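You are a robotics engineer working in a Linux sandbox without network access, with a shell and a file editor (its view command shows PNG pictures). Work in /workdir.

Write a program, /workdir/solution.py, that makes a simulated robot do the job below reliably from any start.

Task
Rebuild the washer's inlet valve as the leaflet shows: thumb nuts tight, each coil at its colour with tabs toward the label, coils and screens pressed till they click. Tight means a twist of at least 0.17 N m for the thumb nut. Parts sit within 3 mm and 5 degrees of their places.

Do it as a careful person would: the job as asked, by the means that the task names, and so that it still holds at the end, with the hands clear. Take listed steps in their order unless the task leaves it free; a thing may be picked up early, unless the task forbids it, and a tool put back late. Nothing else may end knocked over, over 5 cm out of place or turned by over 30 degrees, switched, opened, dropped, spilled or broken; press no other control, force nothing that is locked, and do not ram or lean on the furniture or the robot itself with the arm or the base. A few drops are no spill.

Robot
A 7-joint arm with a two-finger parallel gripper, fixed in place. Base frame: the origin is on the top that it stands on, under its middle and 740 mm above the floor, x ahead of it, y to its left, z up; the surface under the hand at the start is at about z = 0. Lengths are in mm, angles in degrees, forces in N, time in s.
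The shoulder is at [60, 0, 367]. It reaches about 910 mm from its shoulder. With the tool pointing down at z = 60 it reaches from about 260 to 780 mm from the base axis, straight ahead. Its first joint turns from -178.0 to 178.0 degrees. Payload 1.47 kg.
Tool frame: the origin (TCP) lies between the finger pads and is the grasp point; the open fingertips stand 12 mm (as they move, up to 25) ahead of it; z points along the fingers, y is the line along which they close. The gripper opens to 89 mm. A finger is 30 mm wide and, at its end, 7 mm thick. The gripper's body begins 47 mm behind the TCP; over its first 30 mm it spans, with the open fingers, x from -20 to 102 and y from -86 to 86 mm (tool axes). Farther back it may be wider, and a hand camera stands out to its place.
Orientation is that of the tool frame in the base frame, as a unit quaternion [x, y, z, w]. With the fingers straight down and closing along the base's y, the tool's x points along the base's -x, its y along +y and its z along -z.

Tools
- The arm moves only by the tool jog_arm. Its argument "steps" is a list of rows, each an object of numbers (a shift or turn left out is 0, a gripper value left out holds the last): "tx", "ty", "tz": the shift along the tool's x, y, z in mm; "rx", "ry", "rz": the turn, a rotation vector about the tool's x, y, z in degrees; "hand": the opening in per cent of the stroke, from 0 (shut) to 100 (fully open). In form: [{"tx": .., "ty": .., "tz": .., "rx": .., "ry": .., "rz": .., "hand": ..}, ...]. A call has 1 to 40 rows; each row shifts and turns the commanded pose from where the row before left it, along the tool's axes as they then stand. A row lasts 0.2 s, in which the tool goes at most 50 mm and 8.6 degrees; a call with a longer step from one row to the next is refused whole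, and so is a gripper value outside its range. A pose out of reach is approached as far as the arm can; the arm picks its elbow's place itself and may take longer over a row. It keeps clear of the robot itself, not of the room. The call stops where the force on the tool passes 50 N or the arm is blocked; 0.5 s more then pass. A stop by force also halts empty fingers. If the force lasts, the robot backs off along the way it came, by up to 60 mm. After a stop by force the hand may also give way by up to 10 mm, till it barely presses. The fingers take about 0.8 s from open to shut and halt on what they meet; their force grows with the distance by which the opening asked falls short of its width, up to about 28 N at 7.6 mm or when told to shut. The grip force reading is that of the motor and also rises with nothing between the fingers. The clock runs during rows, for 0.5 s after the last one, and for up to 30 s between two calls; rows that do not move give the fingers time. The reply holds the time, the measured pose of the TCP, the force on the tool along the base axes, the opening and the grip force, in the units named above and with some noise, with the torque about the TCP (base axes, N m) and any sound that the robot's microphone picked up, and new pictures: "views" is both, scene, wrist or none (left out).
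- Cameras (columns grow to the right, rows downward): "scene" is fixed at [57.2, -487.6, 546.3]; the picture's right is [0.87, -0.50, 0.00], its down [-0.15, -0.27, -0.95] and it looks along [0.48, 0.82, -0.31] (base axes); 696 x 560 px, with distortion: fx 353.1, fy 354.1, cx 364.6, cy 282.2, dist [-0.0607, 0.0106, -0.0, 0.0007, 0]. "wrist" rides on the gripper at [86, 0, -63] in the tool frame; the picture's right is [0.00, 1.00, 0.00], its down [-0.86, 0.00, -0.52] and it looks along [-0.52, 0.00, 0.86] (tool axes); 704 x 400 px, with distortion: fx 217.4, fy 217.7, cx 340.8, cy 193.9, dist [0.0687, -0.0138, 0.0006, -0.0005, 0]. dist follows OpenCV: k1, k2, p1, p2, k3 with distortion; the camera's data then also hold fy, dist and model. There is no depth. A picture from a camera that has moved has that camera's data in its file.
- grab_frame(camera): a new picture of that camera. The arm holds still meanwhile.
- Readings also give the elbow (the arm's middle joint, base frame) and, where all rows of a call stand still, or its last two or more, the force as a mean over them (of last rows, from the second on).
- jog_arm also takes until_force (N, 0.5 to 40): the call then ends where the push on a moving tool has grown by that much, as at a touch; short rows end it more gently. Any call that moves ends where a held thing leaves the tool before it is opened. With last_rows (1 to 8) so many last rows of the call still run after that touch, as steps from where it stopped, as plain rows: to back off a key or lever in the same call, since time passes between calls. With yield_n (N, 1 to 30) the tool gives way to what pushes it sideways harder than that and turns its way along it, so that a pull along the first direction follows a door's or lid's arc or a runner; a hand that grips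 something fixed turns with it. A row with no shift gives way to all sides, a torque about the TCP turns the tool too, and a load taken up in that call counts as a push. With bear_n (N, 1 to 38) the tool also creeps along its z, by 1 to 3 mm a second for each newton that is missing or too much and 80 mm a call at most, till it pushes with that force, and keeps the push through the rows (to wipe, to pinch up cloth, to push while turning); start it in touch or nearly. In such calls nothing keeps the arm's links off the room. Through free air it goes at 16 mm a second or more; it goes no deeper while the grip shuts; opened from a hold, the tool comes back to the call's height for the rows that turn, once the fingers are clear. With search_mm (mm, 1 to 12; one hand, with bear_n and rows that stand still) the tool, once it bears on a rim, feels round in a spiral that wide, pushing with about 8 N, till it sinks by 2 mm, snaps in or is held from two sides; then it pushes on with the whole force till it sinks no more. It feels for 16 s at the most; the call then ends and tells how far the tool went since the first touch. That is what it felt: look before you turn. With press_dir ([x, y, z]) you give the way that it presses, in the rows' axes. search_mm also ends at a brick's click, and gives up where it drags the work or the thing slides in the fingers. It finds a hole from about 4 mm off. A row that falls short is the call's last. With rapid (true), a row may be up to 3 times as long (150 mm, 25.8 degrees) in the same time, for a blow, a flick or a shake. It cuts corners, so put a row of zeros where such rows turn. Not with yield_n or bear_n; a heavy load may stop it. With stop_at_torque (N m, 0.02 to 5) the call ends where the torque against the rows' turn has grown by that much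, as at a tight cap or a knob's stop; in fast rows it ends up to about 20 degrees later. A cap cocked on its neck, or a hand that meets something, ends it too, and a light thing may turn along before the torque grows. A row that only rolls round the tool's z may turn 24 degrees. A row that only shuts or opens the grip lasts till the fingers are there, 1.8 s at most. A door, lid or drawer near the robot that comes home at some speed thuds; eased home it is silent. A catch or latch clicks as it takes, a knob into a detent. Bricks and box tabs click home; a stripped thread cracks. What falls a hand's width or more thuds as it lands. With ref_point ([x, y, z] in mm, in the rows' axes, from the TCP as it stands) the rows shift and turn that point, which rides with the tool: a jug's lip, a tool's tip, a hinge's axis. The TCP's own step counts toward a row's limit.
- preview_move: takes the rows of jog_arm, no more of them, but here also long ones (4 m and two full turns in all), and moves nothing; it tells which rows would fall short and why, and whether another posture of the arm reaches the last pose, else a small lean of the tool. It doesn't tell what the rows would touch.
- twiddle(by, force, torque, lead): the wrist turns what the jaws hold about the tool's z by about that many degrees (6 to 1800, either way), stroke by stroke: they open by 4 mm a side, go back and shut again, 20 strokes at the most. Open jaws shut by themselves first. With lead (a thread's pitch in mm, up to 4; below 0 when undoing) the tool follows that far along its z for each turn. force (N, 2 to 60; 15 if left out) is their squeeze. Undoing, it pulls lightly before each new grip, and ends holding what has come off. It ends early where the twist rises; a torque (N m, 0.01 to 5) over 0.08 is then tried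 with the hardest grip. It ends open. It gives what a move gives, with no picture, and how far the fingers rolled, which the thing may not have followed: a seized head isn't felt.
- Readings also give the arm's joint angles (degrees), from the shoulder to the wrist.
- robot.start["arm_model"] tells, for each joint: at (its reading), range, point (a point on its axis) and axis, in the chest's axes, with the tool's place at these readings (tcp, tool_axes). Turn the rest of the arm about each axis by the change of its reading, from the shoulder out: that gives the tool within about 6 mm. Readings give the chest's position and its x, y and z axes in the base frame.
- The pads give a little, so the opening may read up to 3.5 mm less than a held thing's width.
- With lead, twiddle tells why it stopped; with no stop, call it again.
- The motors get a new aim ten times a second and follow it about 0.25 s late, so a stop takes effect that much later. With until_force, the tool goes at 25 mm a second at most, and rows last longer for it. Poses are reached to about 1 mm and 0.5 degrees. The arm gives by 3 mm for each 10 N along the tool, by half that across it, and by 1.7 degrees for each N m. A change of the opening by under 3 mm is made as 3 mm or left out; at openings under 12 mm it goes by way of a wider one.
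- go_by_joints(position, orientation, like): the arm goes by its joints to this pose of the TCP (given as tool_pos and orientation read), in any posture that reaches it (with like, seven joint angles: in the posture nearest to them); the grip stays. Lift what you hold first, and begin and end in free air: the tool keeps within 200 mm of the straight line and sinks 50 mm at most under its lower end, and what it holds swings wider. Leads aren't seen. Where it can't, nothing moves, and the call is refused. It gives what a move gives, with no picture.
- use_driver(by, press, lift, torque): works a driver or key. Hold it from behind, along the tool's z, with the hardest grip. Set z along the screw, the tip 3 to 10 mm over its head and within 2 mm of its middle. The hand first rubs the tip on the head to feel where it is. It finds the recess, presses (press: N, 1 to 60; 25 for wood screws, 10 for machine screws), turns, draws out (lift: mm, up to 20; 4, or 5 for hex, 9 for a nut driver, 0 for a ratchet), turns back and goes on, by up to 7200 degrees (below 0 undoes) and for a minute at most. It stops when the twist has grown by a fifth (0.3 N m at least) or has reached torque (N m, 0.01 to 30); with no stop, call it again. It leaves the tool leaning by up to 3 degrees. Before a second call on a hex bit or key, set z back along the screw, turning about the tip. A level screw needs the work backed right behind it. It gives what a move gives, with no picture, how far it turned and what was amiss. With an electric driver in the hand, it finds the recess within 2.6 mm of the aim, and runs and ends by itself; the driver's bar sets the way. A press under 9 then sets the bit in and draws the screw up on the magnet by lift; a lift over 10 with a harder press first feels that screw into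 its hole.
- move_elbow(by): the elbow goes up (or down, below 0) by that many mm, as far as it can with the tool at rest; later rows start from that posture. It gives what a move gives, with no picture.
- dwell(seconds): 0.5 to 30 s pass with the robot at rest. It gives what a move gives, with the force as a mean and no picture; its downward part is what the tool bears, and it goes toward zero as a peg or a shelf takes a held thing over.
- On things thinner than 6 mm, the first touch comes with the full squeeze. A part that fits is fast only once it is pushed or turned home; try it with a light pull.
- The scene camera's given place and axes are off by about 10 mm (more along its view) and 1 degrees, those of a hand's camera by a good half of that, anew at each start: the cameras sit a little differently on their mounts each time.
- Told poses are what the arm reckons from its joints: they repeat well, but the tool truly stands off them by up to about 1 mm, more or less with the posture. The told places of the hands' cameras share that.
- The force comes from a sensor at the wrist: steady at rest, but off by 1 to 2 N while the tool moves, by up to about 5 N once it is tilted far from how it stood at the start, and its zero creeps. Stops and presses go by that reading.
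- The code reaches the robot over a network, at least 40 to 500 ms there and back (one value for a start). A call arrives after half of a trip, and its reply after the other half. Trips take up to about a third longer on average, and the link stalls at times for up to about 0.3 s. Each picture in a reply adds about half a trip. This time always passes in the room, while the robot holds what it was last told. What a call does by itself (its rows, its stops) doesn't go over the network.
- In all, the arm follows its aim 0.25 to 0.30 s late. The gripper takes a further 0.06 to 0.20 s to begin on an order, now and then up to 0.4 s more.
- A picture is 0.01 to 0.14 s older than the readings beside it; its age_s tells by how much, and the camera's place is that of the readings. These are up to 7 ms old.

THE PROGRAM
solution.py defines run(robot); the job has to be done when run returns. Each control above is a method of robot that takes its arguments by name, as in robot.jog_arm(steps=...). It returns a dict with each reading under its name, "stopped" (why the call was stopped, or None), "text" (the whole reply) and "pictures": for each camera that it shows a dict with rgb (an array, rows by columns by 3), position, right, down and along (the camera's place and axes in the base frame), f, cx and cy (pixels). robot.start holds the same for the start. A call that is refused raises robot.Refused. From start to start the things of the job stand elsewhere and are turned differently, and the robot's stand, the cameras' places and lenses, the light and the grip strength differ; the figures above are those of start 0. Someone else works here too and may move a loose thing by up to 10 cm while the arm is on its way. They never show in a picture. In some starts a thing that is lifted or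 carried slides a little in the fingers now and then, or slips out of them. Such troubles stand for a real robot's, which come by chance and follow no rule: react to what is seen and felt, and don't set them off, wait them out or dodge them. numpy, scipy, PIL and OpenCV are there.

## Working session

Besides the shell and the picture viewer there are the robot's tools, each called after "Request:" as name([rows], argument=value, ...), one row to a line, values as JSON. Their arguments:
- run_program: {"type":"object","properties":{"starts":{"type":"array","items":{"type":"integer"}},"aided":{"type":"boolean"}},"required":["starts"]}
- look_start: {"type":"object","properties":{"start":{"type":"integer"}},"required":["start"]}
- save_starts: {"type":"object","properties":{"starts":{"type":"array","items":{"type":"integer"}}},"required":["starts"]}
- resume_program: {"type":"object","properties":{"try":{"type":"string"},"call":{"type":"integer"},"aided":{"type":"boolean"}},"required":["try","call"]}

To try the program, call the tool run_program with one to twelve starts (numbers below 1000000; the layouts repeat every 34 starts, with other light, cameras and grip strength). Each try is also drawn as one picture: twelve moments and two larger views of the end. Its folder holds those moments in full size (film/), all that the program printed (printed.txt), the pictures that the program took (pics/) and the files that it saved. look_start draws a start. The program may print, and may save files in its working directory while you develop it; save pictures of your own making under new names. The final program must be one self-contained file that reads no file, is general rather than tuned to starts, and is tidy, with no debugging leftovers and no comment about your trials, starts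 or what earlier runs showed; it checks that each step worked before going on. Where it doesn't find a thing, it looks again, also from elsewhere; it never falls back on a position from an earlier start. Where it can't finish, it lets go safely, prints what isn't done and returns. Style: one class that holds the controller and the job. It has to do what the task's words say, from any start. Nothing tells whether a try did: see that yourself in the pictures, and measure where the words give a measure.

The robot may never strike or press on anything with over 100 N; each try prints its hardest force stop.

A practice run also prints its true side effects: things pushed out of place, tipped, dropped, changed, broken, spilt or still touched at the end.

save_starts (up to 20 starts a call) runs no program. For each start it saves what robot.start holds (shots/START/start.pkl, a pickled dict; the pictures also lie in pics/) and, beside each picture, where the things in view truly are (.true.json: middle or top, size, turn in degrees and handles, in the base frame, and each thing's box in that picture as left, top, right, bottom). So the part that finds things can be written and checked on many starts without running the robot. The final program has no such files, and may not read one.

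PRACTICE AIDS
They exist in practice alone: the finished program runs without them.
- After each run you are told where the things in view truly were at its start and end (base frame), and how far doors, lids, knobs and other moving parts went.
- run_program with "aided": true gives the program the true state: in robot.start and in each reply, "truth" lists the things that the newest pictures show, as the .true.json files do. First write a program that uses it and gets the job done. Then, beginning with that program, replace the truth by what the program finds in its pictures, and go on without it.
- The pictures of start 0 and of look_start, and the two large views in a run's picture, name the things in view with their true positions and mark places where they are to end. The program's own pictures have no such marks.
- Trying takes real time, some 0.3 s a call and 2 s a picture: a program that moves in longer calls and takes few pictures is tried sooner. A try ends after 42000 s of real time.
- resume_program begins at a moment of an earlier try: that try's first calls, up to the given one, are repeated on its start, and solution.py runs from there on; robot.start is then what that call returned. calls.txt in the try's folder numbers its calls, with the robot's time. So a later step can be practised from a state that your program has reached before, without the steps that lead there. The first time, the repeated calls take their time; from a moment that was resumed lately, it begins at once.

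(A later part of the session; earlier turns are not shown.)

```bash
cd /workdir && sed -n 1,480p solution.py
```

```text
"""Rebuilds a washer's inlet valve with a 7-joint arm and its wrist camera.

Lengths are in mm, angles in degrees and forces in N, in the base frame unless said otherwise.
"""
import re
from collections import namedtuple
from contextlib import suppress
from itertools import chain, cycle, islice, permutations, product
from types import SimpleNamespace

import cv2
import numpy as np
from scipy.optimize import least_squares
from scipy.spatial import cKDTree
from scipy.spatial.transform import Rotation

# --------------------------------------------------------------------------- shapes

X, Y, Z = np.eye(3)

# A thing is a named shape at a place p with axes R. A shape is a list of upright cylinders and
# boxes, given by two corners; one without height is a mark or a hole's edge.
Thing = namedtuple("Thing", "kind p R")
Solid = namedtuple("Solid", "round low high tint")


def cylinder(radius, z0, z1, x=0.0, y=0.0, tint=None):
    return Solid(True, np.array([x - radius, y - radius, z0], float),
                 np.array([x + radius, y + radius, z1], float), tint)


def box(x0, x1, y0, y1, z0, z1, tint=None):
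    return Solid(False, np.array([x0, y0, z0], float), np.array([x1, y1, z1], float), tint)


CUPS, STUDS, PORTS = (-40.0, 0.0, 40.0), (-80.0, 80.0), (-32.0, 32.0)
PORT_Y, LABEL_Y, BASE_Z, LABEL_Z, RIM_Z = 52.0, -45.2, 14.0, 14.5, 47.0
LEAFLET_SIZE, LEAFLET_SLOPE = (420.0, 193.0, 265.0), 1.7
COLOURS = ("red", "yellow", "blue")
COILS = tuple(colour + " coil" for colour in COLOURS)

SHAPES = {
    "valve": [box(-100, 100, -61.5, 71.5, 0, 13.2), box(-62.6, 62.6, -60.2, -37.9, LABEL_Z, LABEL_Z)]
    + [box(x - 17, x + 17, LABEL_Y - 5.3, LABEL_Y + 5.3, LABEL_Z, LABEL_Z) for x in CUPS]
    + [cylinder(r, z0, z1, x) for x in CUPS for r, z0, z1 in ((17, 14, 47), (13.5, 47, 47))]
    + [cylinder(r, z0, z1, x, PORT_Y) for x in PORTS for r, z0, z1 in ((12.2, 36, 50), (9.85, 50, 50))]
    + [cylinder(r, z0, z1, x) for x in STUDS for r, z0, z1 in ((9, 14, 47), (2.5, 47, 61))],
    "valve pipes": [box(-80, 80, -11, 11, 14, 35)] + [box(x - 6, x + 6, -35, -11, 19, 30) for x in CUPS]
    + [solid for x in PORTS for solid in (box(x - 8, x + 8, 11, PORT_Y, 17, 33), cylinder(11, 14, 36, x, PORT_Y))],
    "diaphragm": [cylinder(12.1, 0.5, 3.5, tint="orange"), cylinder(5.9, 3.5, 12, tint="white")],
    "guide tube": [cylinder(12.4, 0, 3, tint="white"), cylinder(9, 3, 11, tint="white"),
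                   cylinder(5.4, 11, 38.7, tint="white"), cylinder(4, 40, 40)],
    "retainer plate": [box(-93, 93, -16.8, 16.8, 0, 1.3), box(-93, 93, -16.8, -15.3, 1.3, 7.5),
                       box(-93, 93, 15.3, 16.8, 1.3, 7.5)]
    + [cylinder(10, 1.3, 1.3, x) for x in CUPS] + [cylinder(3.4, 1.3, 1.3, x) for x in STUDS],
    "thumb nut": [cylinder(6, 0, 7.6), cylinder(11.5, 7.6, 16.9, tint="brass"), cylinder(2.55, 16.9, 16.9),
                  cylinder(2.55, 0, 0)],
    "screen": [cylinder(12.4, 8.4, 10.3, tint="green"), cylinder(8.8, 0, 8.4, tint="green"),
               cylinder(7.6, 10.3, 19.9, tint="grey")],
    "coil body": [box(-13.4, 13.4, -13.8, 13.8, 0, 24)],
    "coil tabs": [box(-8.8, 8.8, -13.7, -8.6, 24, 27.9, tint="black"),
                  box(2, 8.2, -11.7, -10.9, 27.9, 35.7), box(-8.2, -2, -11.7, -10.9, 27.9, 35.7)],
}
SHAPES.update({colour + " coil": [SHAPES["coil body"][0]._replace(tint=colour), box(-13.8, 13.8, -8.8, 8.8, 0.4, 23),
                                  cylinder(6, 0, 0), cylinder(6, 24, 24), *SHAPES["coil tabs"]] for colour in COLOURS})
# A shape's core is what looks the same from above however the shape is turned about its axis.
SHAPES.update({kind + " core": [solid for solid in shape
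                                if solid.round and solid.high[2] and not (solid.low + solid.high)[:2].any()]
               for kind, shape in SHAPES.items()})

# How a part is handled: its width at the grip, the fingertips' height over its base, in how many ways it may be
# turned on its seat (0 for any), the seat's height, the rise that clears the seat, the height over the seat under
# which it has gone in, and its height in its tray.
Handling = namedtuple("Handling", "width grip_z ways seat_z entry inside tray_z")
HANDLING = {
    "diaphragm": Handling(12.0, 3.6, 0, 40.0, 7.0, 4.8, 5.0),
    "guide tube": Handling(11.0, 16.0, 0, 44.0, 9.0, 1.8, 5.0),
    "retainer plate": Handling(33.6, 1.0, 2, 47.0, 37.0, 5.5, 13.0),
    "thumb nut": Handling(23.0, 8.0, 0, 48.5, 13.0, 9.8, 5.0),
    "screen": Handling(16.0, 10.4, 0, 42.0, 8.0, 4.5, 5.0),
    **dict.fromkeys(COILS, Handling(28.0, 9.0, 1, 55.5, 29.0, 10.0, 5.0)),
}
# These are gripped with the fingertips resting on their flange.
FLANGED = ("diaphragm", "screen")
# These are pressed home: the fingers' opening for it, and the point on the part that lies between their tips.
PRESSED = {"screen": (18.5, np.array([0, 0, 10.3])), **dict.fromkeys(COILS, (15.0, np.array([0, 8.5, 24])))}
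# How a part that has fallen over may lie: the tilt of its axis, and its turn about that axis.
LYING = {"diaphragm": [(126, 0), (180, 0)], "guide tube": [(100, 0)], "retainer plate": [],
         "thumb nut": [(57, 0), (90, 0), (180, 0)], "screen": [(64, 0), (115, 0), (180, 0)],
         **dict.fromkeys(COILS, [(90, 0), (90, 90), (90, 180), (90, 270), (155, 270)])}
# The leans of the tool at which the wrist and the camera stay off the table.
LEANS = np.arange(-58, 31, 4)

# Each tint's hue, how far from it a hue may lie, and the least saturation.
TINTS = {"red": (1, 18, 0.1), "orange": (14, 13, 0.3), "yellow": (54, 12, 0.15), "green": (132, 35, 0.2),
         "blue": (215, 25, 0.2), "brass": (45, 22, 0.1)}


def turn(vector):
    """The rotation matrix of a rotation vector."""
    return cv2.Rodrigues(np.radians(np.asarray(vector, float)))[0]


def turn_of(matrix):
    """The rotation vector of a rotation matrix."""
    return Rotation.from_matrix(matrix).as_rotvec(degrees=True)


def norm(vectors):
    return np.linalg.norm(vectors, axis=-1)


def heading(vector):
    return float(np.degrees(np.arctan2(vector[1], vector[0])))


def angle_between(a, b):
    return float(np.degrees(np.arccos(np.clip(a @ b, -1, 1))))


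def wrap(angle):
    return (angle + 180) % 360 - 180


def grid(*axes):
    return np.stack(np.meshgrid(*axes, indexing="ij"), -1).reshape(-1, len(axes)).astype(float)


def spread(limit, step):
    count = int(round(limit / step))
    return np.arange(-count, count + 1) * step


def bounds(kind):
    return np.min([solid.low for solid in SHAPES[kind]], 0), np.max([solid.high for solid in SHAPES[kind]], 0)


def middle_of(thing):
    return thing.p + thing.R @ np.mean(bounds(thing.kind), 0)


def has_fallen(thing):
    return thing.R[2, 2] < 0.75


def edge_points(thing):
    return outline(SHAPES[thing.kind], 1e3 * X, 3)[0] @ thing.R.T + thing.p


def underside(thing):
    """The height of a thing's lowest point."""
    return edge_points(thing)[:, 2].min()


def waist(kind):
    """The widest piece of a shape."""
    return max(SHAPES[kind], key=lambda solid: solid.high[0])


def grip_width(part):
    """A standing part is gripped as its handling says, a fallen one by its waist."""
    return 2 * waist(part.kind).high[0] if has_fallen(part) else HANDLING[part.kind].width


def spun(thing, vector):
    """The thing turned about its middle."""
    pivot, spin = middle_of(thing), turn(vector)
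    return Thing(thing.kind, pivot + spin @ (thing.p - pivot), spin @ thing.R)


def placed(thing, p, R):
    """A thing given in a frame at p with axes R, in the base frame."""
    return Thing(thing.kind, p + R @ thing.p, R @ thing.R)


def relative(thing, p, R):
    """A thing as seen from a frame at p with axes R."""
    return Thing(thing.kind, (thing.p - p) @ R, R.T @ thing.R)


def overlap(a, b):
    """Whether, seen from above, the middle of either thing lies on the other."""
    def covers(thing, point):
        low, high = bounds(thing.kind)
        local = ((point - middle_of(thing)) * [1, 1, 0]) @ thing.R
        return (np.abs(local) < (high - low) / 2 + 6).all()

    return covers(a, middle_of(b)) or covers(b, middle_of(a))


def tool_axes(yaw, lean=0.0):
    """Fingers down, the camera looking along yaw; a positive lean swings the tips that way."""
    return turn(Z * yaw) @ turn(-Y * lean) @ np.diag([-1.0, 1.0, -1.0])


def raised(p, R, height):
    """Where a tool is once it has risen to a height: back along itself, or straight up if it leans far."""
    way = R[:, 2] if R[2, 2] < -0.85 else Z
    return p + way * max(0, height - p[2]) / way[2]


def righting_lean(held_axes):
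    """The lean of the tool that brings a part, held with these axes, nearest to upright."""
    return max(range(LEANS[0], LEANS[-1] + 1), key=lambda lean: (tool_axes(0, lean) @ held_axes)[2, 2])


def tip_reach(opening):
    """How far the fingertips stand ahead of the TCP: they swing on 50 mm links."""
    return float(np.sqrt(50 ** 2 - ((opening - 20) / 2) ** 2) - 25)


def hand_shape(opening):
    """The fingers and their links, in the tool frame."""
    tip, half, solids = tip_reach(opening), opening / 2, []
    for wide, outer, z0, z1 in ((15, 7, tip - 16, tip), (15, 13, tip - 38, tip - 16),
                                (16, 24, tip - 58, tip - 38), (18, 40, tip - 90, tip - 58)):
        solids += [box(-wide, wide, half, half + outer, z0, z1), box(-wide, wide, -half - outer, -half, z0, z1)]
    return solids


def outline(shape, eye, spacing):
    """Points on a shape's edges and silhouettes as seen from eye, with their tangents."""
    points, tangents = [], []

    def add_line(a, b):
        length = norm(b - a)
        count = int(min(length / spacing, 6 + length / (4 * spacing)))
        if count:
            points.append(a + (b - a) * ((np.arange(count) + 0.8) / (count + 0.6))[:, None])
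            tangents.append(np.tile((b - a) / length, (count, 1)))

    for solid in shape:
        middle, half = (solid.low + solid.high) / 2, (solid.high - solid.low) / 2
        levels = {solid.low[2], solid.high[2]}
        if solid.round:
            a = np.linspace(0, 2 * np.pi, max(10, int(2 * np.pi * half[0] / spacing)), endpoint=False)
            for z in levels:
                points.append(np.c_[middle[0] + half[0] * np.cos(a), middle[1] + half[0] * np.sin(a), 0 * a + z])
                tangents.append(np.c_[-np.sin(a), np.cos(a), 0 * a])
            towards = (eye - middle)[:2]
            a = np.arctan2(towards[1], towards[0]) + np.array([-1, 1]) * np.arccos(min(1, half[0] / norm(towards)))
            corners = middle[:2] + half[0] * np.c_[np.cos(a), np.sin(a)]
        else:
            corners = middle[:2] + half[:2] * np.array([[-1, -1], [1, -1], [1, 1], [-1, 1]])
            for z in levels:
                for i in range(4):
                    add_line(np.r_[corners[i - 1], z], np.r_[corners[i], z])
        for corner in corners:
            add_line(np.r_[corner, solid.low[2]], np.r_[corner, solid.high[2]])
    return np.vstack(points), np.vstack(tangents)


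def hidden(shape, points, eye, grow):
    """Which points the shape, grown by a margin, hides from eye."""
    sight = eye - points
    sight[np.abs(sight) < 1e-9] = 1e-9
    result = np.zeros(len(points), bool)
    for solid in shape:
        if solid.low[2] == solid.high[2]:
            continue
        a, b = (solid.low - grow - points) / sight, (solid.high + grow - points) / sight
        enter, leave = np.minimum(a, b), np.maximum(a, b)
        if solid.round:
            radius = (solid.high[0] - solid.low[0]) / 2 + grow
            offset = (points - (solid.low + solid.high) / 2)[:, :2]
            square, mixed = (sight[:, :2] ** 2).sum(1), (offset * sight[:, :2]).sum(1)
            root = np.sqrt(np.maximum(mixed ** 2 - square * ((offset ** 2).sum(1) - radius ** 2), 0))
            enter[:, :2], leave[:, :2] = ((-mixed - root) / square)[:, None], ((-mixed + root) / square)[:, None]
        result |= np.maximum(enter.max(1), 0) < np.minimum(leave.min(1), 1)
    return result


def distance(shape, points):
    """The signed distance of each point from a shape."""
    result = np.full(len(points), np.inf)
    for solid in shape:
        offset, half = np.abs(points - (solid.low + solid.high) / 2), (solid.high - solid.low) / 2
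        excess = np.c_[norm(offset[:, :2]) - half[0], offset[:, 2] - half[2]] if solid.round else offset - half
        result = np.minimum(result, norm(np.maximum(excess, 0)) + np.minimum(excess.max(1), 0))
    return result


# --------------------------------------------------------------------------- pictures

def make_view(picture, mount, gains):
    """A picture with its corrected colours and camera, and its edge directions."""
    smooth = cv2.GaussianBlur(np.float32(picture["rgb"] * gains), (0, 0), 0.6)
    dx, dy = (cv2.Sobel(smooth, -1, *order, scale=1 / 8) for order in ((1, 0), (0, 1)))
    xx, yy, xy = (dx * dx).sum(2), (dy * dy).sum(2), (dx * dy).sum(2)
    view = SimpleNamespace(
        rgb=smooth, edges=np.dstack([xx - yy, 2 * xy]) / (xx + yy + 60)[..., None], cover=[],
        told_p=np.array(picture["position"], float),
        told_R=turn(turn_of(np.array([picture["right"], picture["down"], picture["along"]], float).T)),
        focal=np.array([picture["f"], picture.get("fy", picture["f"])]),
        centre=np.array([picture["cx"], picture["cy"]]), dist=np.array(picture.get("dist", np.zeros(5)), float))
    remount(view, mount)
    return view


def remount(view, mount):
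    view.p, view.R = view.told_p + view.told_R @ mount[:3], view.told_R @ turn(mount[3:])


def project(view, points):
    """Pixels of points; those behind or far beside the camera land outside the picture."""
    local = (points - view.p) @ view.R
    depth = np.maximum(local[..., 2], 1e-3)
    x, y = local[..., 0] / depth, local[..., 1] / depth
    r2 = x * x + y * y
    k1, k2, p1, p2, k3 = view.dist
    gain = 1 + r2 * (k1 + r2 * (k2 + r2 * k3))
    pixels = np.stack([x * gain + 2 * p1 * x * y + p2 * (r2 + 2 * x * x),
                       y * gain + 2 * p2 * x * y + p1 * (r2 + 2 * y * y)], -1) * view.focal + view.centre
    pixels[r2 > 3.6] = -100
    return pixels


def rays(view, pixels):
    """The directions in which pixels look, scaled to a depth of one."""
    matrix = np.array([[view.focal[0], 0, view.centre[0]], [0, view.focal[1], view.centre[1]], [0, 0, 1]])
    flat = cv2.undistortPoints(np.asarray(pixels, float).reshape(-1, 1, 2), matrix, view.dist)[:, 0]
    return np.c_[flat, np.ones(len(flat))] @ view.R.T


def in_picture(view, pixels, margin=4):
    return ((pixels > margin) & (pixels < np.array(view.rgb.shape[1::-1]) - 1 - margin)).all(-1)


def sample(image, pixels, mode=cv2.INTER_LINEAR):
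    return cv2.remap(image, pixels.astype(np.float32), None, mode)


def unobstructed(view, points, others=()):
    """Which points lie in the picture, clear of the fingers and of the other things."""
    clear = in_picture(view, project(view, points))
    for shape, p, R in view.cover + [(SHAPES[other.kind], other.p, other.R) for other in others]:
        clear &= ~hidden(shape, (points - p) @ R, (view.p - p) @ R, 0.4)
    return clear


def seen_edges(view, thing, others=(), spacing=2.0):
    """A thing's visible edge points and their normals in the picture."""
    shape, eye = SHAPES[thing.kind], (view.p - thing.p) @ thing.R
    points, tangents = outline(shape, eye, spacing)
    keep = ~hidden(shape, points, eye, -0.25)
    points, tangents = points[keep] @ thing.R.T + thing.p, tangents[keep] @ thing.R.T
    keep = unobstructed(view, points, others)
    along = project(view, points[keep] + 0.1 * tangents[keep]) - project(view, points[keep])
    return points[keep], along[:, ::-1] * [1, -1] / (norm(along)[:, None] + 1e-9)


def edge_scores(view, thing, shifts, others=(), spacing=2.0, crosswise=False):
    """For each shift of a thing, how well its edges, or those across most others, lie on the picture's (0 to 1)."""
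    points, normals = seen_edges(view, thing, others, spacing)
    doubled = np.c_[normals[:, 0] ** 2 - normals[:, 1] ** 2, 2 * normals[:, 0] * normals[:, 1]]
    if crosswise:
        across = doubled @ doubled.sum(0) < 0
        points, doubled = points[across], doubled[across]
    if len(points) < 12:
        return np.zeros(len(shifts))
    return np.concatenate([(sample(view.edges, project(view, points + some[:, None])) * doubled).sum(2).mean(1)
                           for some in np.array_split(shifts, len(shifts) // 400 + 1)])


def edge_score(view, thing, others=(), crosswise=False):
    return float(edge_scores(view, thing, np.zeros((1, 3)), others, 1.0 if crosswise else 2.0, crosswise)[0])


def best_shift(view, guesses, shifts, others=(), spacing=3.0):
    """The best of several guesses at a thing, each tried at all the shifts."""
    scores = np.array([edge_scores(view, guess, shifts, others, spacing) for guess in guesses])
    i, j = np.unravel_index(scores.argmax(), scores.shape)
    return guesses[i]._replace(p=guesses[i].p + shifts[j])


def nearest_edges(view, pixels, normals, reach):
    """Offsets along the normals to the best edge within reach, and weights for them."""
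    steps = np.arange(-reach - 0.5, reach + 0.51, 0.25)
    profile = sample(view.rgb, pixels[:, None] + normals[:, None] * steps[:, None], cv2.INTER_CUBIC)
    slope, steps = norm(profile[:, 4:] - profile[:, :-4]), steps[3:-3]
    before, here, after = slope[:, :-2], slope[:, 1:-1], slope[:, 2:]
    merit = np.sqrt(here) * ((here >= before) & (here > after) & (here > 6)) * np.exp(-0.7 * (steps / reach) ** 2)
    best = np.arange(len(pixels)), merit.argmax(1)
    bend = np.minimum(before[best] - 2 * here[best] + after[best], -1e-6)
    offsets = steps[best[1]] + np.clip(0.125 * (before[best] - after[best]) / bend, -0.25, 0.25)
    return offsets, (merit[best] > 0) * here[best] / (here[best] + 12)


def fit(views, thing, shift_play, turn_play, others=(), axes=np.eye(3), reaches=(2.5, 2.0, 1.5, 1.25)):
    """Fits a thing's edges to the pictures'. The plays say how freely it may move along or about the axes."""
    play, moved = np.r_[shift_play, turn_play] + 1e-6, np.zeros(6)
    for reach in reaches:
        pivot, rows = middle_of(thing), [np.zeros((0, 8))]
        for view in views:
            points, normals = seen_edges(view, thing, others)
            if len(points) >= 12:
                pixels = project(view, points)
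                motions = list(axes.T) + [np.cross(np.radians(axis), points - pivot) for axis in axes.T]
                slopes = [((project(view, points + 0.01 * m) - pixels) * normals).sum(1) * 100 for m in motions]
                rows.append(np.array([*slopes, *nearest_edges(view, pixels, normals, reach)]).T)
        rows = np.vstack(rows)
        slopes, offsets, weights, step = rows[:, :6], rows[:, 6], rows[:, 7], np.zeros(6)
        for scale in (reach, reach / 2, reach / 3, reach / 4):
            trust = weights / (1 + ((offsets - slopes @ step) / scale) ** 2)
            step = np.linalg.solve(slopes.T * trust @ slopes + np.diag(play ** -2.0),
                                   slopes.T * trust @ offsets - moved / play ** 2)
        moved += step
        thing = spun(thing, axes @ step[3:])
        thing = thing._replace(p=thing.p + axes @ step[:3])
    return thing


# --------------------------------------------------------------------------- finding things

TILE = grid(spread(15, 1.5), spread(15, 1.5), [0])


def has_tint(colours, tint, saturation=0.0):
    """Which pixels of an image have that tint."""
    hue, chroma, value = np.moveaxis(cv2.cvtColor(np.float32(colours) / 255, cv2.COLOR_RGB2HSV), -1, 0)
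    if tint == "white":
        return (chroma < 0.24) & (value > 0.3)
    if tint == "grey":
        return chroma < 0.35
    middle, width, least = TINTS[tint]
    glare = (value > 0.85) & (chroma < 0.3) & (tint == "brass")
    return (np.abs(wrap(hue - middle)) < width) & (chroma > max(least, saturation)) | glare


def tint_shares(view, thing, others=()):
    """For each of a thing's tints, the share of its visible surface that shows it. Black is duller than the rest."""
    shape, shares, vivid = SHAPES[thing.kind], [], np.inf
    angles = np.radians(np.arange(15, 360, 30))
    for solid in (solid for solid in shape if solid.tint):
        ring = np.c_[np.cos(angles), np.sin(angles)]
        ring /= 1 if solid.round else np.abs(ring).max(1)[:, None]
        points = np.vstack([np.c_[ring * r, 0 * angles + z] for r, z in ((0.75, 1), (1, 0), (0.75, -1))])
        points = (solid.low + solid.high + points * (solid.high - solid.low)) / 2
        points = points[~hidden(shape, points, (view.p - thing.p) @ thing.R, -0.25)] @ thing.R.T + thing.p
        points = points[unobstructed(view, points, others)]
        if len(points):
            colours = sample(view.rgb, project(view, points)[None])
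            if solid.tint == "black":
                shares.append(0.35 + 0.3 * np.mean(np.ptp(colours, axis=2) < 0.6 * vivid))
            else:
                shares.append(has_tint(colours, solid.tint).mean())
                vivid = np.percentile(np.ptp(colours, axis=2), 75)
    return shares


def likeness(view, thing, others=()):
    """How well a thing's edges and tints match the picture (about 0 to 1)."""
    return edge_score(view, thing, others) * 2 * min([0.5] + tint_shares(view, thing, others))


def blends_in(view, thing):
    """Whether a reddish thing is only a piece of something larger of that colour."""
    colours = sample(view.rgb, project(view, middle_of(thing) + 3 * TILE)[None])
    return SHAPES[thing.kind][0].tint in ("red", "orange") and has_tint(colours, "red", 0.3).mean() > 0.23


def blobs(view, tint, level, saturation=0.27):
    """The middles of the well saturated patches of a tint, taken to lie at that height."""
    _, _, stats, middles = cv2.connectedComponentsWithStats(np.uint8(has_tint(view.rgb, tint, saturation)))
    directions = rays(view, middles)[1:][stats[1:, cv2.CC_STAT_AREA] > 8]
    return [view.p + ray * (level - view.p[2]) / ray[2] for ray in directions if ray[2] < -0.3]


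def sight_axes(view, point):
    """Axes whose z is the line of sight to a point."""
    along = (point - view.p) / norm(point - view.p)
    right = np.cross(view.R[:, 1], along)
    right /= norm(right)
    return np.array([right, np.cross(along, right), along]).T


def match_valve(view, guess, span, yaw_span, fitted=(), others=()):
    """The valve fitted to a picture, searched for within span of a guess, and its score."""
    def around(valve):
        return [placed(part, valve.p, valve.R) for part in fitted] + list(others)
```

```bash
cd /workdir && sed -n 480,925p solution.py
```

```text
        return [placed(part, valve.p, valve.R) for part in fitted] + list(others)

    axes, step = sight_axes(view, guess.p), max(1.5, norm(guess.p - view.p) / 110)
    for shifts, yaws in ((grid(spread(span, step), spread(span, step), spread(span, 3 * step)), spread(yaw_span, 2)),
                         (grid(spread(1, 0.5), spread(1, 0.5), spread(2, 1)) * step, spread(1, 1))):
        guess = best_shift(view, [spun(guess, Z * yaw) for yaw in yaws], shifts @ axes.T, around(guess), 5.0)
    seen = fit([view], guess, [5, 5, 5], [0.3, 0.3, 2], around(guess), reaches=(2.5, 2, 1.5, 1.25, 1))
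    return seen, edge_score(view, seen, around(seen))


def detect_valve(view, level, fitted=(), others=()):
    """The likeliest valve in a picture and its score, starting from the red and blue on its label."""
    guesses = []
    for red, blue in product(blobs(view, "red", level + LABEL_Z), blobs(view, "blue", level + LABEL_Z)):
        for red_x, blue_x in permutations(CUPS, 2):
            scale = abs(blue_x - red_x) / max(norm(blue - red), 1)
            if abs(scale - 1) < 0.15:
                R = turn(Z * heading((blue - red) * (blue_x - red_x)))
                guesses.append(Thing("valve", (red + blue) / 2 - R @ [(red_x + blue_x) / 2, LABEL_Y, LABEL_Z], R))
    return max((match_valve(view, guess, 16, 4, fitted, others) for guess in guesses),
               key=lambda match: match[1], default=(None, 0.0))


def in_full_view(view, thing, others=()):
    """Whether most of a thing lies in the picture and is hidden by nothing."""
    points = grid(*np.linspace(*bounds(thing.kind), 5)[1:4].T) @ thing.R.T + thing.p
    return unobstructed(view, points, others).mean() > 0.7


def tiles(view, centre, radius):
    """The middles of the tiles, each searched by itself, that cover the picture within radius of centre."""
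    spots = centre + grid(spread(radius, 30), spread(radius, 30), [0])
    return spots[(norm(spots - centre) <= radius + 15) & in_picture(view, project(view, spots), 12)]


def detect(view, kind, centre, radius, others=()):
    """Upright parts of a kind that may stand within radius of centre, at its height, with their likeness."""
    peaks, found = [], []
    for spot in tiles(view, centre, radius):
        scores = edge_scores(view, Thing(kind + " core", spot, np.eye(3)), TILE)
        peak = Thing(kind, spot + TILE[scores.argmax()], np.eye(3))
        if scores.max() > 0.3 and max(tint_shares(view, peak)[:1], default=1) > 0.25:
            peaks.append((scores.max(), peak))
    ways = HANDLING[kind].ways
    for _, peak in sorted(peaks, key=lambda item: -item[0])[:12]:
        for yaws in np.arange(0, 360 / ways, 6 / ways).reshape(4, -1) if ways else [[0]]:
            part = best_shift(view, [spun(peak, Z * yaw) for yaw in yaws], grid(spread(1, 1), spread(1, 1), [0]))
            part = fit([view], part, [2, 2, 0], [0, 0, 3 * (ways > 0)], others, reaches=(2, 1.5))
            if in_full_view(view, part, others):
                found.append((likeness(view, part, others), part))
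                if kind == "retainer plate":
                    part = match_askew(view, part)
                    found.append((likeness(view, part, others) - 0.1, part))
    return found


def match_askew(view, plate):
    """The plate fitted to a picture in case it lies off its rests, or with one end on something."""
    sight = plate.p - view.p
    guesses = [spun(plate, plate.R[:, 1] * pitch) for pitch in spread(12, 3)]
    plate = best_shift(view, guesses, np.outer(spread(14, 2), sight / sight[2]))
    return fit([view], plate, [3, 3, 3], [0, 3, 3], axes=plate.R)


def lying_poses(kind, spot):
    """The ways in which a part may lie with its middle over a spot, in groups of like ones."""
    for (tilt, roll), quarter in product(LYING[kind], range(0, 360, 90)):
        part = Thing(kind, np.zeros(3), turn(Y * tilt) @ turn(Z * roll))
        part = part._replace(p=spot - np.r_[middle_of(part)[:2], underside(part)])
        yield [spun(part, Z * yaw) for yaw in range(quarter, quarter + 90, 10 if tilt < 180 else 90)]


def evidence(view, thing, others=()):
    """How much of a picture a thing explains, by which one pose of it is weighed against another."""
    return (likeness(view, thing, others) - 0.25) * len(seen_edges(view, thing, others)[0])


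def detect_dropped(view, kind, centre, radius, others=()):
    """Like detect, for parts that may also lie on their side or on their head."""
    tints, guesses, found = [solid.tint for solid in SHAPES[kind] if solid.tint], [], []
    for spot, tint in product(tiles(view, centre, radius), tints[:1]):
        pixels = project(view, spot + TILE + 12 * Z)[None]
        marked = has_tint(sample(view.rgb, pixels), tint, 0.25) & (norm(sample(view.edges, pixels)) > 0.5)
        if (marked[0] & unobstructed(view, spot + TILE + 12 * Z, others)).sum() > 5:
            guesses += [best_shift(view, poses, TILE) for poses in lying_poses(kind, spot)]
    guesses = [guess for guess in guesses if edge_score(view, guess, crosswise=True) > 0]
    parts = [fit([view], guess, [3, 3, 1], [3, 3, 5], reaches=(3, 2, 2, 1.5))
             for guess in sorted(guesses, key=lambda guess: -evidence(view, guess))[:40]]
    parts = [part for part in parts if edge_score(view, part, crosswise=True) > 0.25]
    parts += [part for _, part in detect(view, kind, centre, radius, others)]
    for part in sorted(parts, key=lambda each: -evidence(view, each, others) * (0.8 if has_fallen(each) else 1)):
        if in_full_view(view, part, others) and not any(overlap(part, other) for _, other in found):
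            found.append((likeness(view, part, others), part))
    return found


def solve_mount(sightings, level=None):
    """The camera's true seat and the valve's pose that best explain sightings of it, and each sighting's misfit."""
    def misfit(x):
        errors, R = [x[:3] / 10, x[3:6] / 0.6, x[9:11] / 0.08], turn(x[9:] * [1, 1, 0]) @ turn(Z * x[11])
        for view, seen in sightings:
            remount(view, x[:6])
            seen = placed(seen, view.p, view.R)
            errors += [(seen.p + 40 * (seen.R - R)[:, 2] - place(x)) / 0.25, turn_of(seen.R @ R.T) / 0.12]
        return np.concatenate(errors)

    def place(x):
        return x[6:9] if level is None else np.r_[x[6:8], level]

    last_view, last_seen = sightings[-1]
    guess = placed(last_seen, last_view.told_p, last_view.told_R)
    solved = least_squares(misfit, np.r_[np.zeros(6), guess.p, 0, 0, heading(guess.R[:, 0])], loss="soft_l1", f_scale=2)
    valve = Thing("valve", place(solved.x), turn(Z * solved.x[11]))
    return solved.x[:6], valve, np.abs(solved.fun[8:]).reshape(-1, 6).max(1)


def stereo_points(first, *shifted):
    """Points on the edges in a picture, placed by pictures from beside it that look the same way."""
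    rows, columns = np.nonzero(cv2.Canny(np.uint8(first.rgb), 20, 45))
    found = []
    for pixels in np.array_split(np.c_[columns, rows][::len(rows) // 14000 + 1, None], 20):
        points, cost = first.p + rays(first, pixels)[:, None] / np.linspace(1e-5, 1 / 170, 120)[:, None], 0
        for view in shifted:
            seen = project(view, points)
            for offset in grid(spread(3, 1.5), spread(3, 1.5)):
                cost += np.abs(sample(view.rgb, seen + offset) - sample(first.rgb, pixels + offset)) @ np.ones(3)
        best = cost.argmin(1)
        rival = np.where(np.abs(np.arange(cost.shape[1]) - best[:, None]) > 4, cost, np.inf).min(1)
        found.append(points[np.arange(len(points)), best][cost.min(1) < 0.7 * rival])
    return np.vstack(found)


def leaflet_through(points, level):
    """Points all over the leaflet and its stand, wherever it may be, given some on its leaning face."""
    def misfit(yaw):
        feet = (points @ turn(Z * yaw))[:, 0] - (points[:, 2] - level) / LEAFLET_SLOPE
        return np.abs(feet - np.median(feet)), np.median(feet)

    yaw = min(range(360), key=lambda each: np.median(misfit(each)[0]))
    errors, foot = misfit(yaw)
    left, right = np.percentile((points @ turn(Z * yaw))[errors <= 3 * np.median(errors), 1], [2, 98])
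    width, depth, height = LEAFLET_SIZE
    y, z = grid(np.arange(min(left, right - width), max(right, left + width), 15), np.linspace(60, height, 15)).T
    return np.vstack([np.c_[foot + x, y, z + level] for x in (z / LEAFLET_SLOPE, depth + 0 * z)]) @ turn(Z * yaw).T


# --------------------------------------------------------------------------- the robot

WRIST = [cylinder(50, -300, -85), box(-21, 21, -66, 66, -85, -48), box(62, 104, -20, 20, -125, -46)]
PLATFORM = [box(-135, 135, -130, 215, 60, 109)]
CARRY_HEIGHT, SAFE_HEIGHT, EASY_REACH, WORK_RADIUS = 150.0, 400.0, 580.0, 480.0
THREAD_PITCH, NUT_RUN = 0.8, 5.5
# The twist (N m) asked of each run of three turns; it is less at last, in case the fingers slip on the nut.
NUT_TORQUES = (0.24, 0.24, 0.24, 0.24, 0.21, 0.19)
ATTEMPTS = 12
CALIBRATION_STANCES = [(190, 0, -10), (160, 100, 0), (160, 130, -25), (160, 20, 5), (160, -70, -25), (160, -110, 0),
                       (180, -40, 0), (180, 60, -15), (200, 150, -10), (200, -150, -10), (220, 50, 0), (220, 0, -30)]


class ValveBuilder:
    """Drives the arm and rebuilds the valve."""

    def __init__(self, robot):
        self.robot = robot
        self.clicked = False
        self.note(robot.start)
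        self.aim_p, self.aim_R = self.p, self.R
        model, chest = robot.start["arm_model"], np.array(robot.start["chest position"], float)
        self.joint_zero, self.joint_range = np.array(model["at"]), np.array(model["range"])
        self.joint_points, self.joint_axes = np.array(model["point"]) + chest, np.array(model["axis"])
        self.zero_p, self.zero_R = np.array(model["tcp"]) + chest, np.array(model["tool_axes"]).T
        self.shoulder = self.joint_points[0]
        camera = robot.start["pictures"]["wrist"]
        self.camera_at, self.camera_along = (camera["position"] - self.p) @ self.R, camera["along"] @ self.R
        self.mount, self.gains = np.zeros(6), np.ones(3)
        self.valve = None
        self.tall = np.zeros((0, 3))
        # The seats, in the valve's frame: those still to be filled, in their order, and those that are filled.
        self.vacant, self.fitted = [], []
        # Parts: lying about, as they stood when taken, as last known when lost, and not there at a closer look.
        self.loose, self.taken, self.missed, self.refuted = [], [], [], []
        self.slants = cycle([(0, 0), (70, 0), (0, -20), (-70, 0), (35, 10)])
        # The part in the hand, in the tool frame, and its width at the grip.
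        self.held, self.held_width = None, 0.0

    # ----------------------------------------------------------------------- kinematics

    def forward(self, joints):
        """The tool's pose and the joints' points and axes at these joint angles."""
        R, p, points, axes = np.eye(3), np.zeros(3), [], []
        for point, axis, angle in zip(self.joint_points, self.joint_axes, joints - self.joint_zero):
            points.append(R @ point + p)
            axes.append(R @ axis)
            spin = turn(axis * angle)
            p, R = p + R @ (point - spin @ point), R @ spin
        return R @ self.zero_p + p, R @ self.zero_R, np.array(points), np.array(axes)

    def posture(self, p, R, margin=1.0):
        """Joint angles for a pose with the elbow straight up, or None if it's beyond easy reach."""
        joints = np.array([heading(p - 247 * R[:, 2] - self.shoulder), 10, 0, 115, 0, 55, 0])
        joints[6] = wrap(heading(self.forward(joints)[1][:, 1]) - heading(R[:, 1]))
        free = [0, 1, 3, 4, 5, 6]
        for _ in range(40):
            now_p, now_R, points, axes = self.forward(joints)
            error = np.r_[p - now_p, 200 * cv2.Rodrigues(R @ now_R.T)[0].ravel()]
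            if norm(error) < 0.3:
                joints[6] = wrap(joints[6])
                room = np.minimum(joints - self.joint_range[:, 0], self.joint_range[:, 1] - joints)
                return joints if room.min() > margin and joints[3] > 39 + margin else None
            slopes = np.vstack([np.cross(axes, now_p - points).T, 200 * axes.T])[:, free]
            step = np.degrees(np.linalg.solve(slopes.T @ slopes + 50 * np.eye(6), slopes.T @ error))
            joints[free] += step * min(1, 20 / np.abs(step).max())
        return None

    # ----------------------------------------------------------------------- moving

    def note(self, reply):
        self.reply = reply
        self.p, self.R = np.array(reply["tool_pos"], float), Rotation.from_quat(reply["orientation"]).as_matrix()
        self.opening = reply["gripper_width"]
        self.clicked |= bool(re.search("snap|click", str(reply.get("heard"))))
        return reply

    def rows_to(self, p, R, step, turn_step=8.0):
        shift, spin = p - self.aim_p, turn_of(self.aim_R.T @ R)
        count = int(max(1, np.ceil(norm(shift) / step), np.ceil(norm(spin) / turn_step)))
        rows = [np.r_[shift @ (self.aim_R @ turn(spin * i / count)), spin] / count for i in range(count)]
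        return [dict(zip(("tx", "ty", "tz", "rx", "ry", "rz"), map(float, row))) for row in rows]

    def glide(self, p, R=None, step=30.0, settle=0, **options):
        """Moves the tool in a straight line; says whether it got there without a stop."""
        R = self.aim_R if R is None else R
        rows = self.rows_to(p, R, step) + [{}] * settle
        for first in range(0, len(rows), 40):
            reply = self.note(self.robot.jog_arm(steps=rows[first:first + 40], **options))
            if "on the row's line" in str(reply["stopped"]):
                way = (p - self.aim_p) / max(norm(p - self.aim_p), 1e-6)
                self.aim_p = self.aim_p + way * (way @ (self.p - self.aim_p))
                self.adopt_pose(1.5, 0.7)
                return False
            if reply["stopped"] or "out of reach" in reply["text"]:
                self.adopt_pose()
                return False
        self.aim_p, self.aim_R = p, R
        return True

    def touched(self):
        """Whether the last move was ended by a force."""
        return "force" in str(self.reply["stopped"])

    def adopt_pose(self, shift=0.0, angle=0.0):
        """Takes the measured pose as the commanded one where they differ by more than this."""
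        if norm(self.p - self.aim_p) > shift:
            self.aim_p = self.p
        if norm(turn_of(self.aim_R.T @ self.R)) > angle:
            self.aim_R = self.R

    def swing(self, p, R):
        """Goes through free air to a pose, elbow up; says whether it got there."""
        joints = self.posture(p, R)
        if joints is None:
            return False
        try:
            self.note(self.robot.go_by_joints(position=p.tolist(), like=joints.tolist(),
                                              orientation=Rotation.from_matrix(R).as_quat().tolist()))
        except self.robot.Refused:
            return False
        self.aim_p, self.aim_R = p, R
        self.adopt_pose(4, 2)
        return not self.reply["stopped"] and norm(self.p - p) < 4

    def set_opening(self, width):
        self.note(self.robot.jog_arm(steps=[{"hand": float(np.clip(width / 0.89, 0, 100))}]))

    # ----------------------------------------------------------------------- keeping clear

    def on_valve(self, seat):
        return placed(seat, self.valve.p, self.valve.R)

    def assembly(self):
        """The valve and the parts that are on it."""
        return [self.valve, self.valve._replace(kind="valve pipes")] + [self.on_valve(seat) for seat in self.fitted]

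    def is_perched(self, part):
        """Whether a loose part is up at the height of the seats."""
        return underside(part) > self.valve.p[2] + RIM_Z - 10

    def around(self, part):
        """The things that may hide a loose part."""
        return self.loose + ([] if self.is_perched(part) else self.assembly())

    def in_hand(self):
        """The held part where it now is, as a list of none or one."""
        return [placed(self.held, self.p, self.R)] if self.held else []

    def obstacles(self):
        """Points on all that the hand must miss, each with a berth to give it."""
        groups = [(self.tall, 22), (outline(PLATFORM, self.p, 2)[0], 3)]
        groups += [(edge_points(thing), 0) for thing in self.loose + (self.assembly() if self.valve else [])]
        return np.vstack([np.c_[points, np.full(len(points), berth)] for points, berth in groups])

    @staticmethod
    def clearance(obstacles, p, R, opening, load=()):
        """How far the hand at this pose stays from the obstacles, up to 60 mm."""
        local = (obstacles[:, :3] - p) @ R
        near = (norm(local[:, :2]) < 200) & (local[:, 2] < 130)
        gaps = distance(hand_shape(opening) + WRIST + list(load), local[near]) - obstacles[near, 3]
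        return gaps.min(initial=60.0)

    def route(self, p, R):
        """Where to leave and where to arrive for a swing to a pose: as low as has room all the way."""
        obstacles, load, best = self.obstacles(), [], (-np.inf, None)
        if self.held:
            corners = grid(*np.transpose(bounds(self.held.kind))) @ self.held.R.T + self.held.p
            load = [Solid(False, corners.min(0), corners.max(0), None)]
        for height in CARRY_HEIGHT + np.array([0, 40, 90, 150, 220, 290]) + (self.valve.p[2] if self.valve else 0):
            ends = [(raised(at, axes, height), axes) for at, axes in ((self.aim_p, self.aim_R), (p, R))]
            first, last = (self.posture(*end) for end in ends)
            if last is None:
                continue
            way = np.linspace(self.reply["joint angles"] if first is None else first, last, 16)
            room = [self.clearance(obstacles, *self.forward(joints)[:2], self.opening, load) for joints in way]
            if min(room) > 15:
                return ends[0][0], ends[1][0]
            best = max(best, (min(room), (ends[0][0], ends[1][0])), key=lambda item: item[0])
        return best[1] if best[0] > 0 else None

    def travel(self, p, R):
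        """Rises, swings over and comes down to a pose; says whether it got there. If not, it rises clear."""
        ends = self.route(p, R) if self.posture(p, R) is not None else None
        if ends is None:
            return False
        arrived = ((norm(ends[0] - self.aim_p) < 1 or self.glide(ends[0])) and self.swing(ends[1], R)
                   and (norm(p - ends[1]) < 0.1 or self.glide(p, step=20)))
        if not arrived and self.aim_p[2] < SAFE_HEIGHT - 5:
            self.rise_clear()
        return arrived

    def rise_clear(self):
        """Goes straight up. If the tool leans too far for that, it's first stood upright."""
        above = np.r_[self.aim_p[:2], SAFE_HEIGHT]
        if not self.glide(above, step=5, until_force=8) and not self.touched() and self.aim_R[2, 2] > -0.85:
            if self.glide(self.aim_p + 15 * Z, tool_axes(heading(self.aim_R[:, 1]) - 90), step=1, until_force=8):
                self.glide(above, step=5, until_force=8)

    # ----------------------------------------------------------------------- looking

    def look(self):
        """A wrist picture, taken once the arm is still."""
        self.note(self.robot.jog_arm(steps=[{}], views="wrist"))
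        view = make_view(self.reply["pictures"]["wrist"], self.mount, self.gains)
        view.cover = [(hand_shape(self.opening), self.p, self.R)]
        return view

    def views_of(self, target, stances):
        """Pictures of target from those stances (range, roll, lean) that have room; roll 0 faces the robot."""
        for range_, roll, lean in stances:
            R = tool_axes(heading(self.shoulder - target) + roll, lean)
            p = target - R @ (self.camera_at + range_ * self.camera_along)
            if self.clearance(self.obstacles(), p, R, self.opening) > 16 and self.travel(p, R):
                yield self.look()

    def spot_valve(self):
        """Looks down from high up, farther and farther to both sides, till the valve is seen."""
        start = heading(self.p - self.shoulder)
        self.glide(np.r_[self.aim_p[:2], SAFE_HEIGHT], step=45)
        for reach, bearing in product((450, 600, 300), (0, -30, 30, -65, 65, -100, 100, -140, 140)):
            target = self.shoulder * [1, 1, 0] + turn(Z * (start + bearing)) @ X * reach
            for view in self.views_of(target, [(500, 0, -22)]):
                valve, score = detect_valve(view, 0)
                if score > 0.42:
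                    self.valve = valve
                    return
        raise RuntimeError("the valve is nowhere to be seen")

    def stereo_sets(self):
        """Pictures from high over the valve in four directions, each with two more from a step aside."""
        sets = []
        for view in self.views_of(self.valve.p, [(520, roll, -22) for roll in (135, 45, -45, -135)]):
            sets.append([view])
            origin = self.aim_p
            for axis in view.R.T[:2]:
                self.glide(origin + 50 * axis * np.sign(axis @ (self.shoulder - origin)))
                sets[-1].append(self.look())
        if len(sets) < 2:
            raise RuntimeError("the valve's surroundings can't be seen")
        return sets

    def map_surroundings(self, sets):
        """Finds what stands tall around the valve: points on which two sets of pictures agree."""
        for view in sum(sets, []):
            remount(view, self.mount)
        clouds, agreed = [], []
        for views in sets:
            points = stereo_points(*views)
            offsets = points - self.valve.p
            clouds.append(points[(offsets[:, 2] > 60) & (offsets[:, 2] < 330) & (norm(offsets[:, :2]) > 110)
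                                 & (distance(PLATFORM, points) > 40)])
        for i, points in enumerate(clouds):
            rest = cKDTree(np.vstack(clouds[:i] + clouds[i + 1:]))
            agreed.append(points[rest.query_ball_point(points, 35, return_length=True) > 8])
        self.tall = np.vstack(agreed)
        face = self.tall[self.tall[:, 2] > self.valve.p[2] + 90]
        if len(face) > 50:
            self.tall = np.vstack([self.tall, leaflet_through(face, self.valve.p[2])])

    def calibrate(self):
        """Views the valve from several sides and touches it, to find both its place and the camera's true seat."""
        sightings = []
        for view in self.views_of(self.valve.p + 45 * Z, CALIBRATION_STANCES):
            valve, score = match_valve(view, self.valve, 30 if len(sightings) < 3 else 12, 2)
            if score < 0.45:
                continue
            valve = fit([view], valve, [5, 5, 5], [1, 1, 2], reaches=(2.5, 2, 1.5, 1.25, 1))
            sightings.append((view, relative(valve, view.p, view.R)))
            self.mount, self.valve, misfits = solve_mount(sightings)
            if misfits.max() > 8:
                sightings.pop(misfits.argmax())
            elif len(sightings) >= 6:
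                break
        if len(sightings) < 4:
            raise RuntimeError("the valve can't be seen well enough from close by")
        self.mount, self.valve, misfits = solve_mount(sightings, self.feel_level())

    def feel_level(self):
        """The valve's height by a touch of the fingertips on its middle cup; None if they feel nothing there."""
        self.set_opening(24)
        p = self.valve.p + (RIM_Z + tip_reach(24) + 5) * Z
        yaws = heading(self.valve.R[:, 0]) + np.arange(0, 360, 90)
        for _, R in islice(self.ranked([(p, tool_axes(yaw), 0) for yaw in yaws], 24), 2):
            touched = self.descend_to(p, R) and not self.glide(self.aim_p - 10 * Z, step=0.7, until_force=3)
            level = self.p[2] - tip_reach(24) - RIM_Z
            self.withdraw(20)
            if touched and abs(level - self.valve.p[2]) < 3.5:
                return level
        return None

    def read_label(self):
        """The colour that the label gives each of the three places. Its paper sets the white balance."""
        paper = grid(spread(58, 1), LABEL_Y - 10 + spread(2, 1), [LABEL_Z])[None]
        patches = np.array([grid(x + spread(12, 3), LABEL_Y + spread(3, 1.5), [LABEL_Z]) for x in CUPS])
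        for view in self.views_of(self.valve.p, product((230, 300), (0, 70, -70, 140), (-25,))):
            white, colours = (sample(view.rgb, project(view, points @ self.valve.R.T + self.valve.p))
                              for points in (paper, patches))
            white = np.percentile(white[0], 80, axis=0) + 1
            shares = {colour: has_tint(colours * white.mean() / white, colour, 0.22).mean(1) for colour in COLOURS}
```

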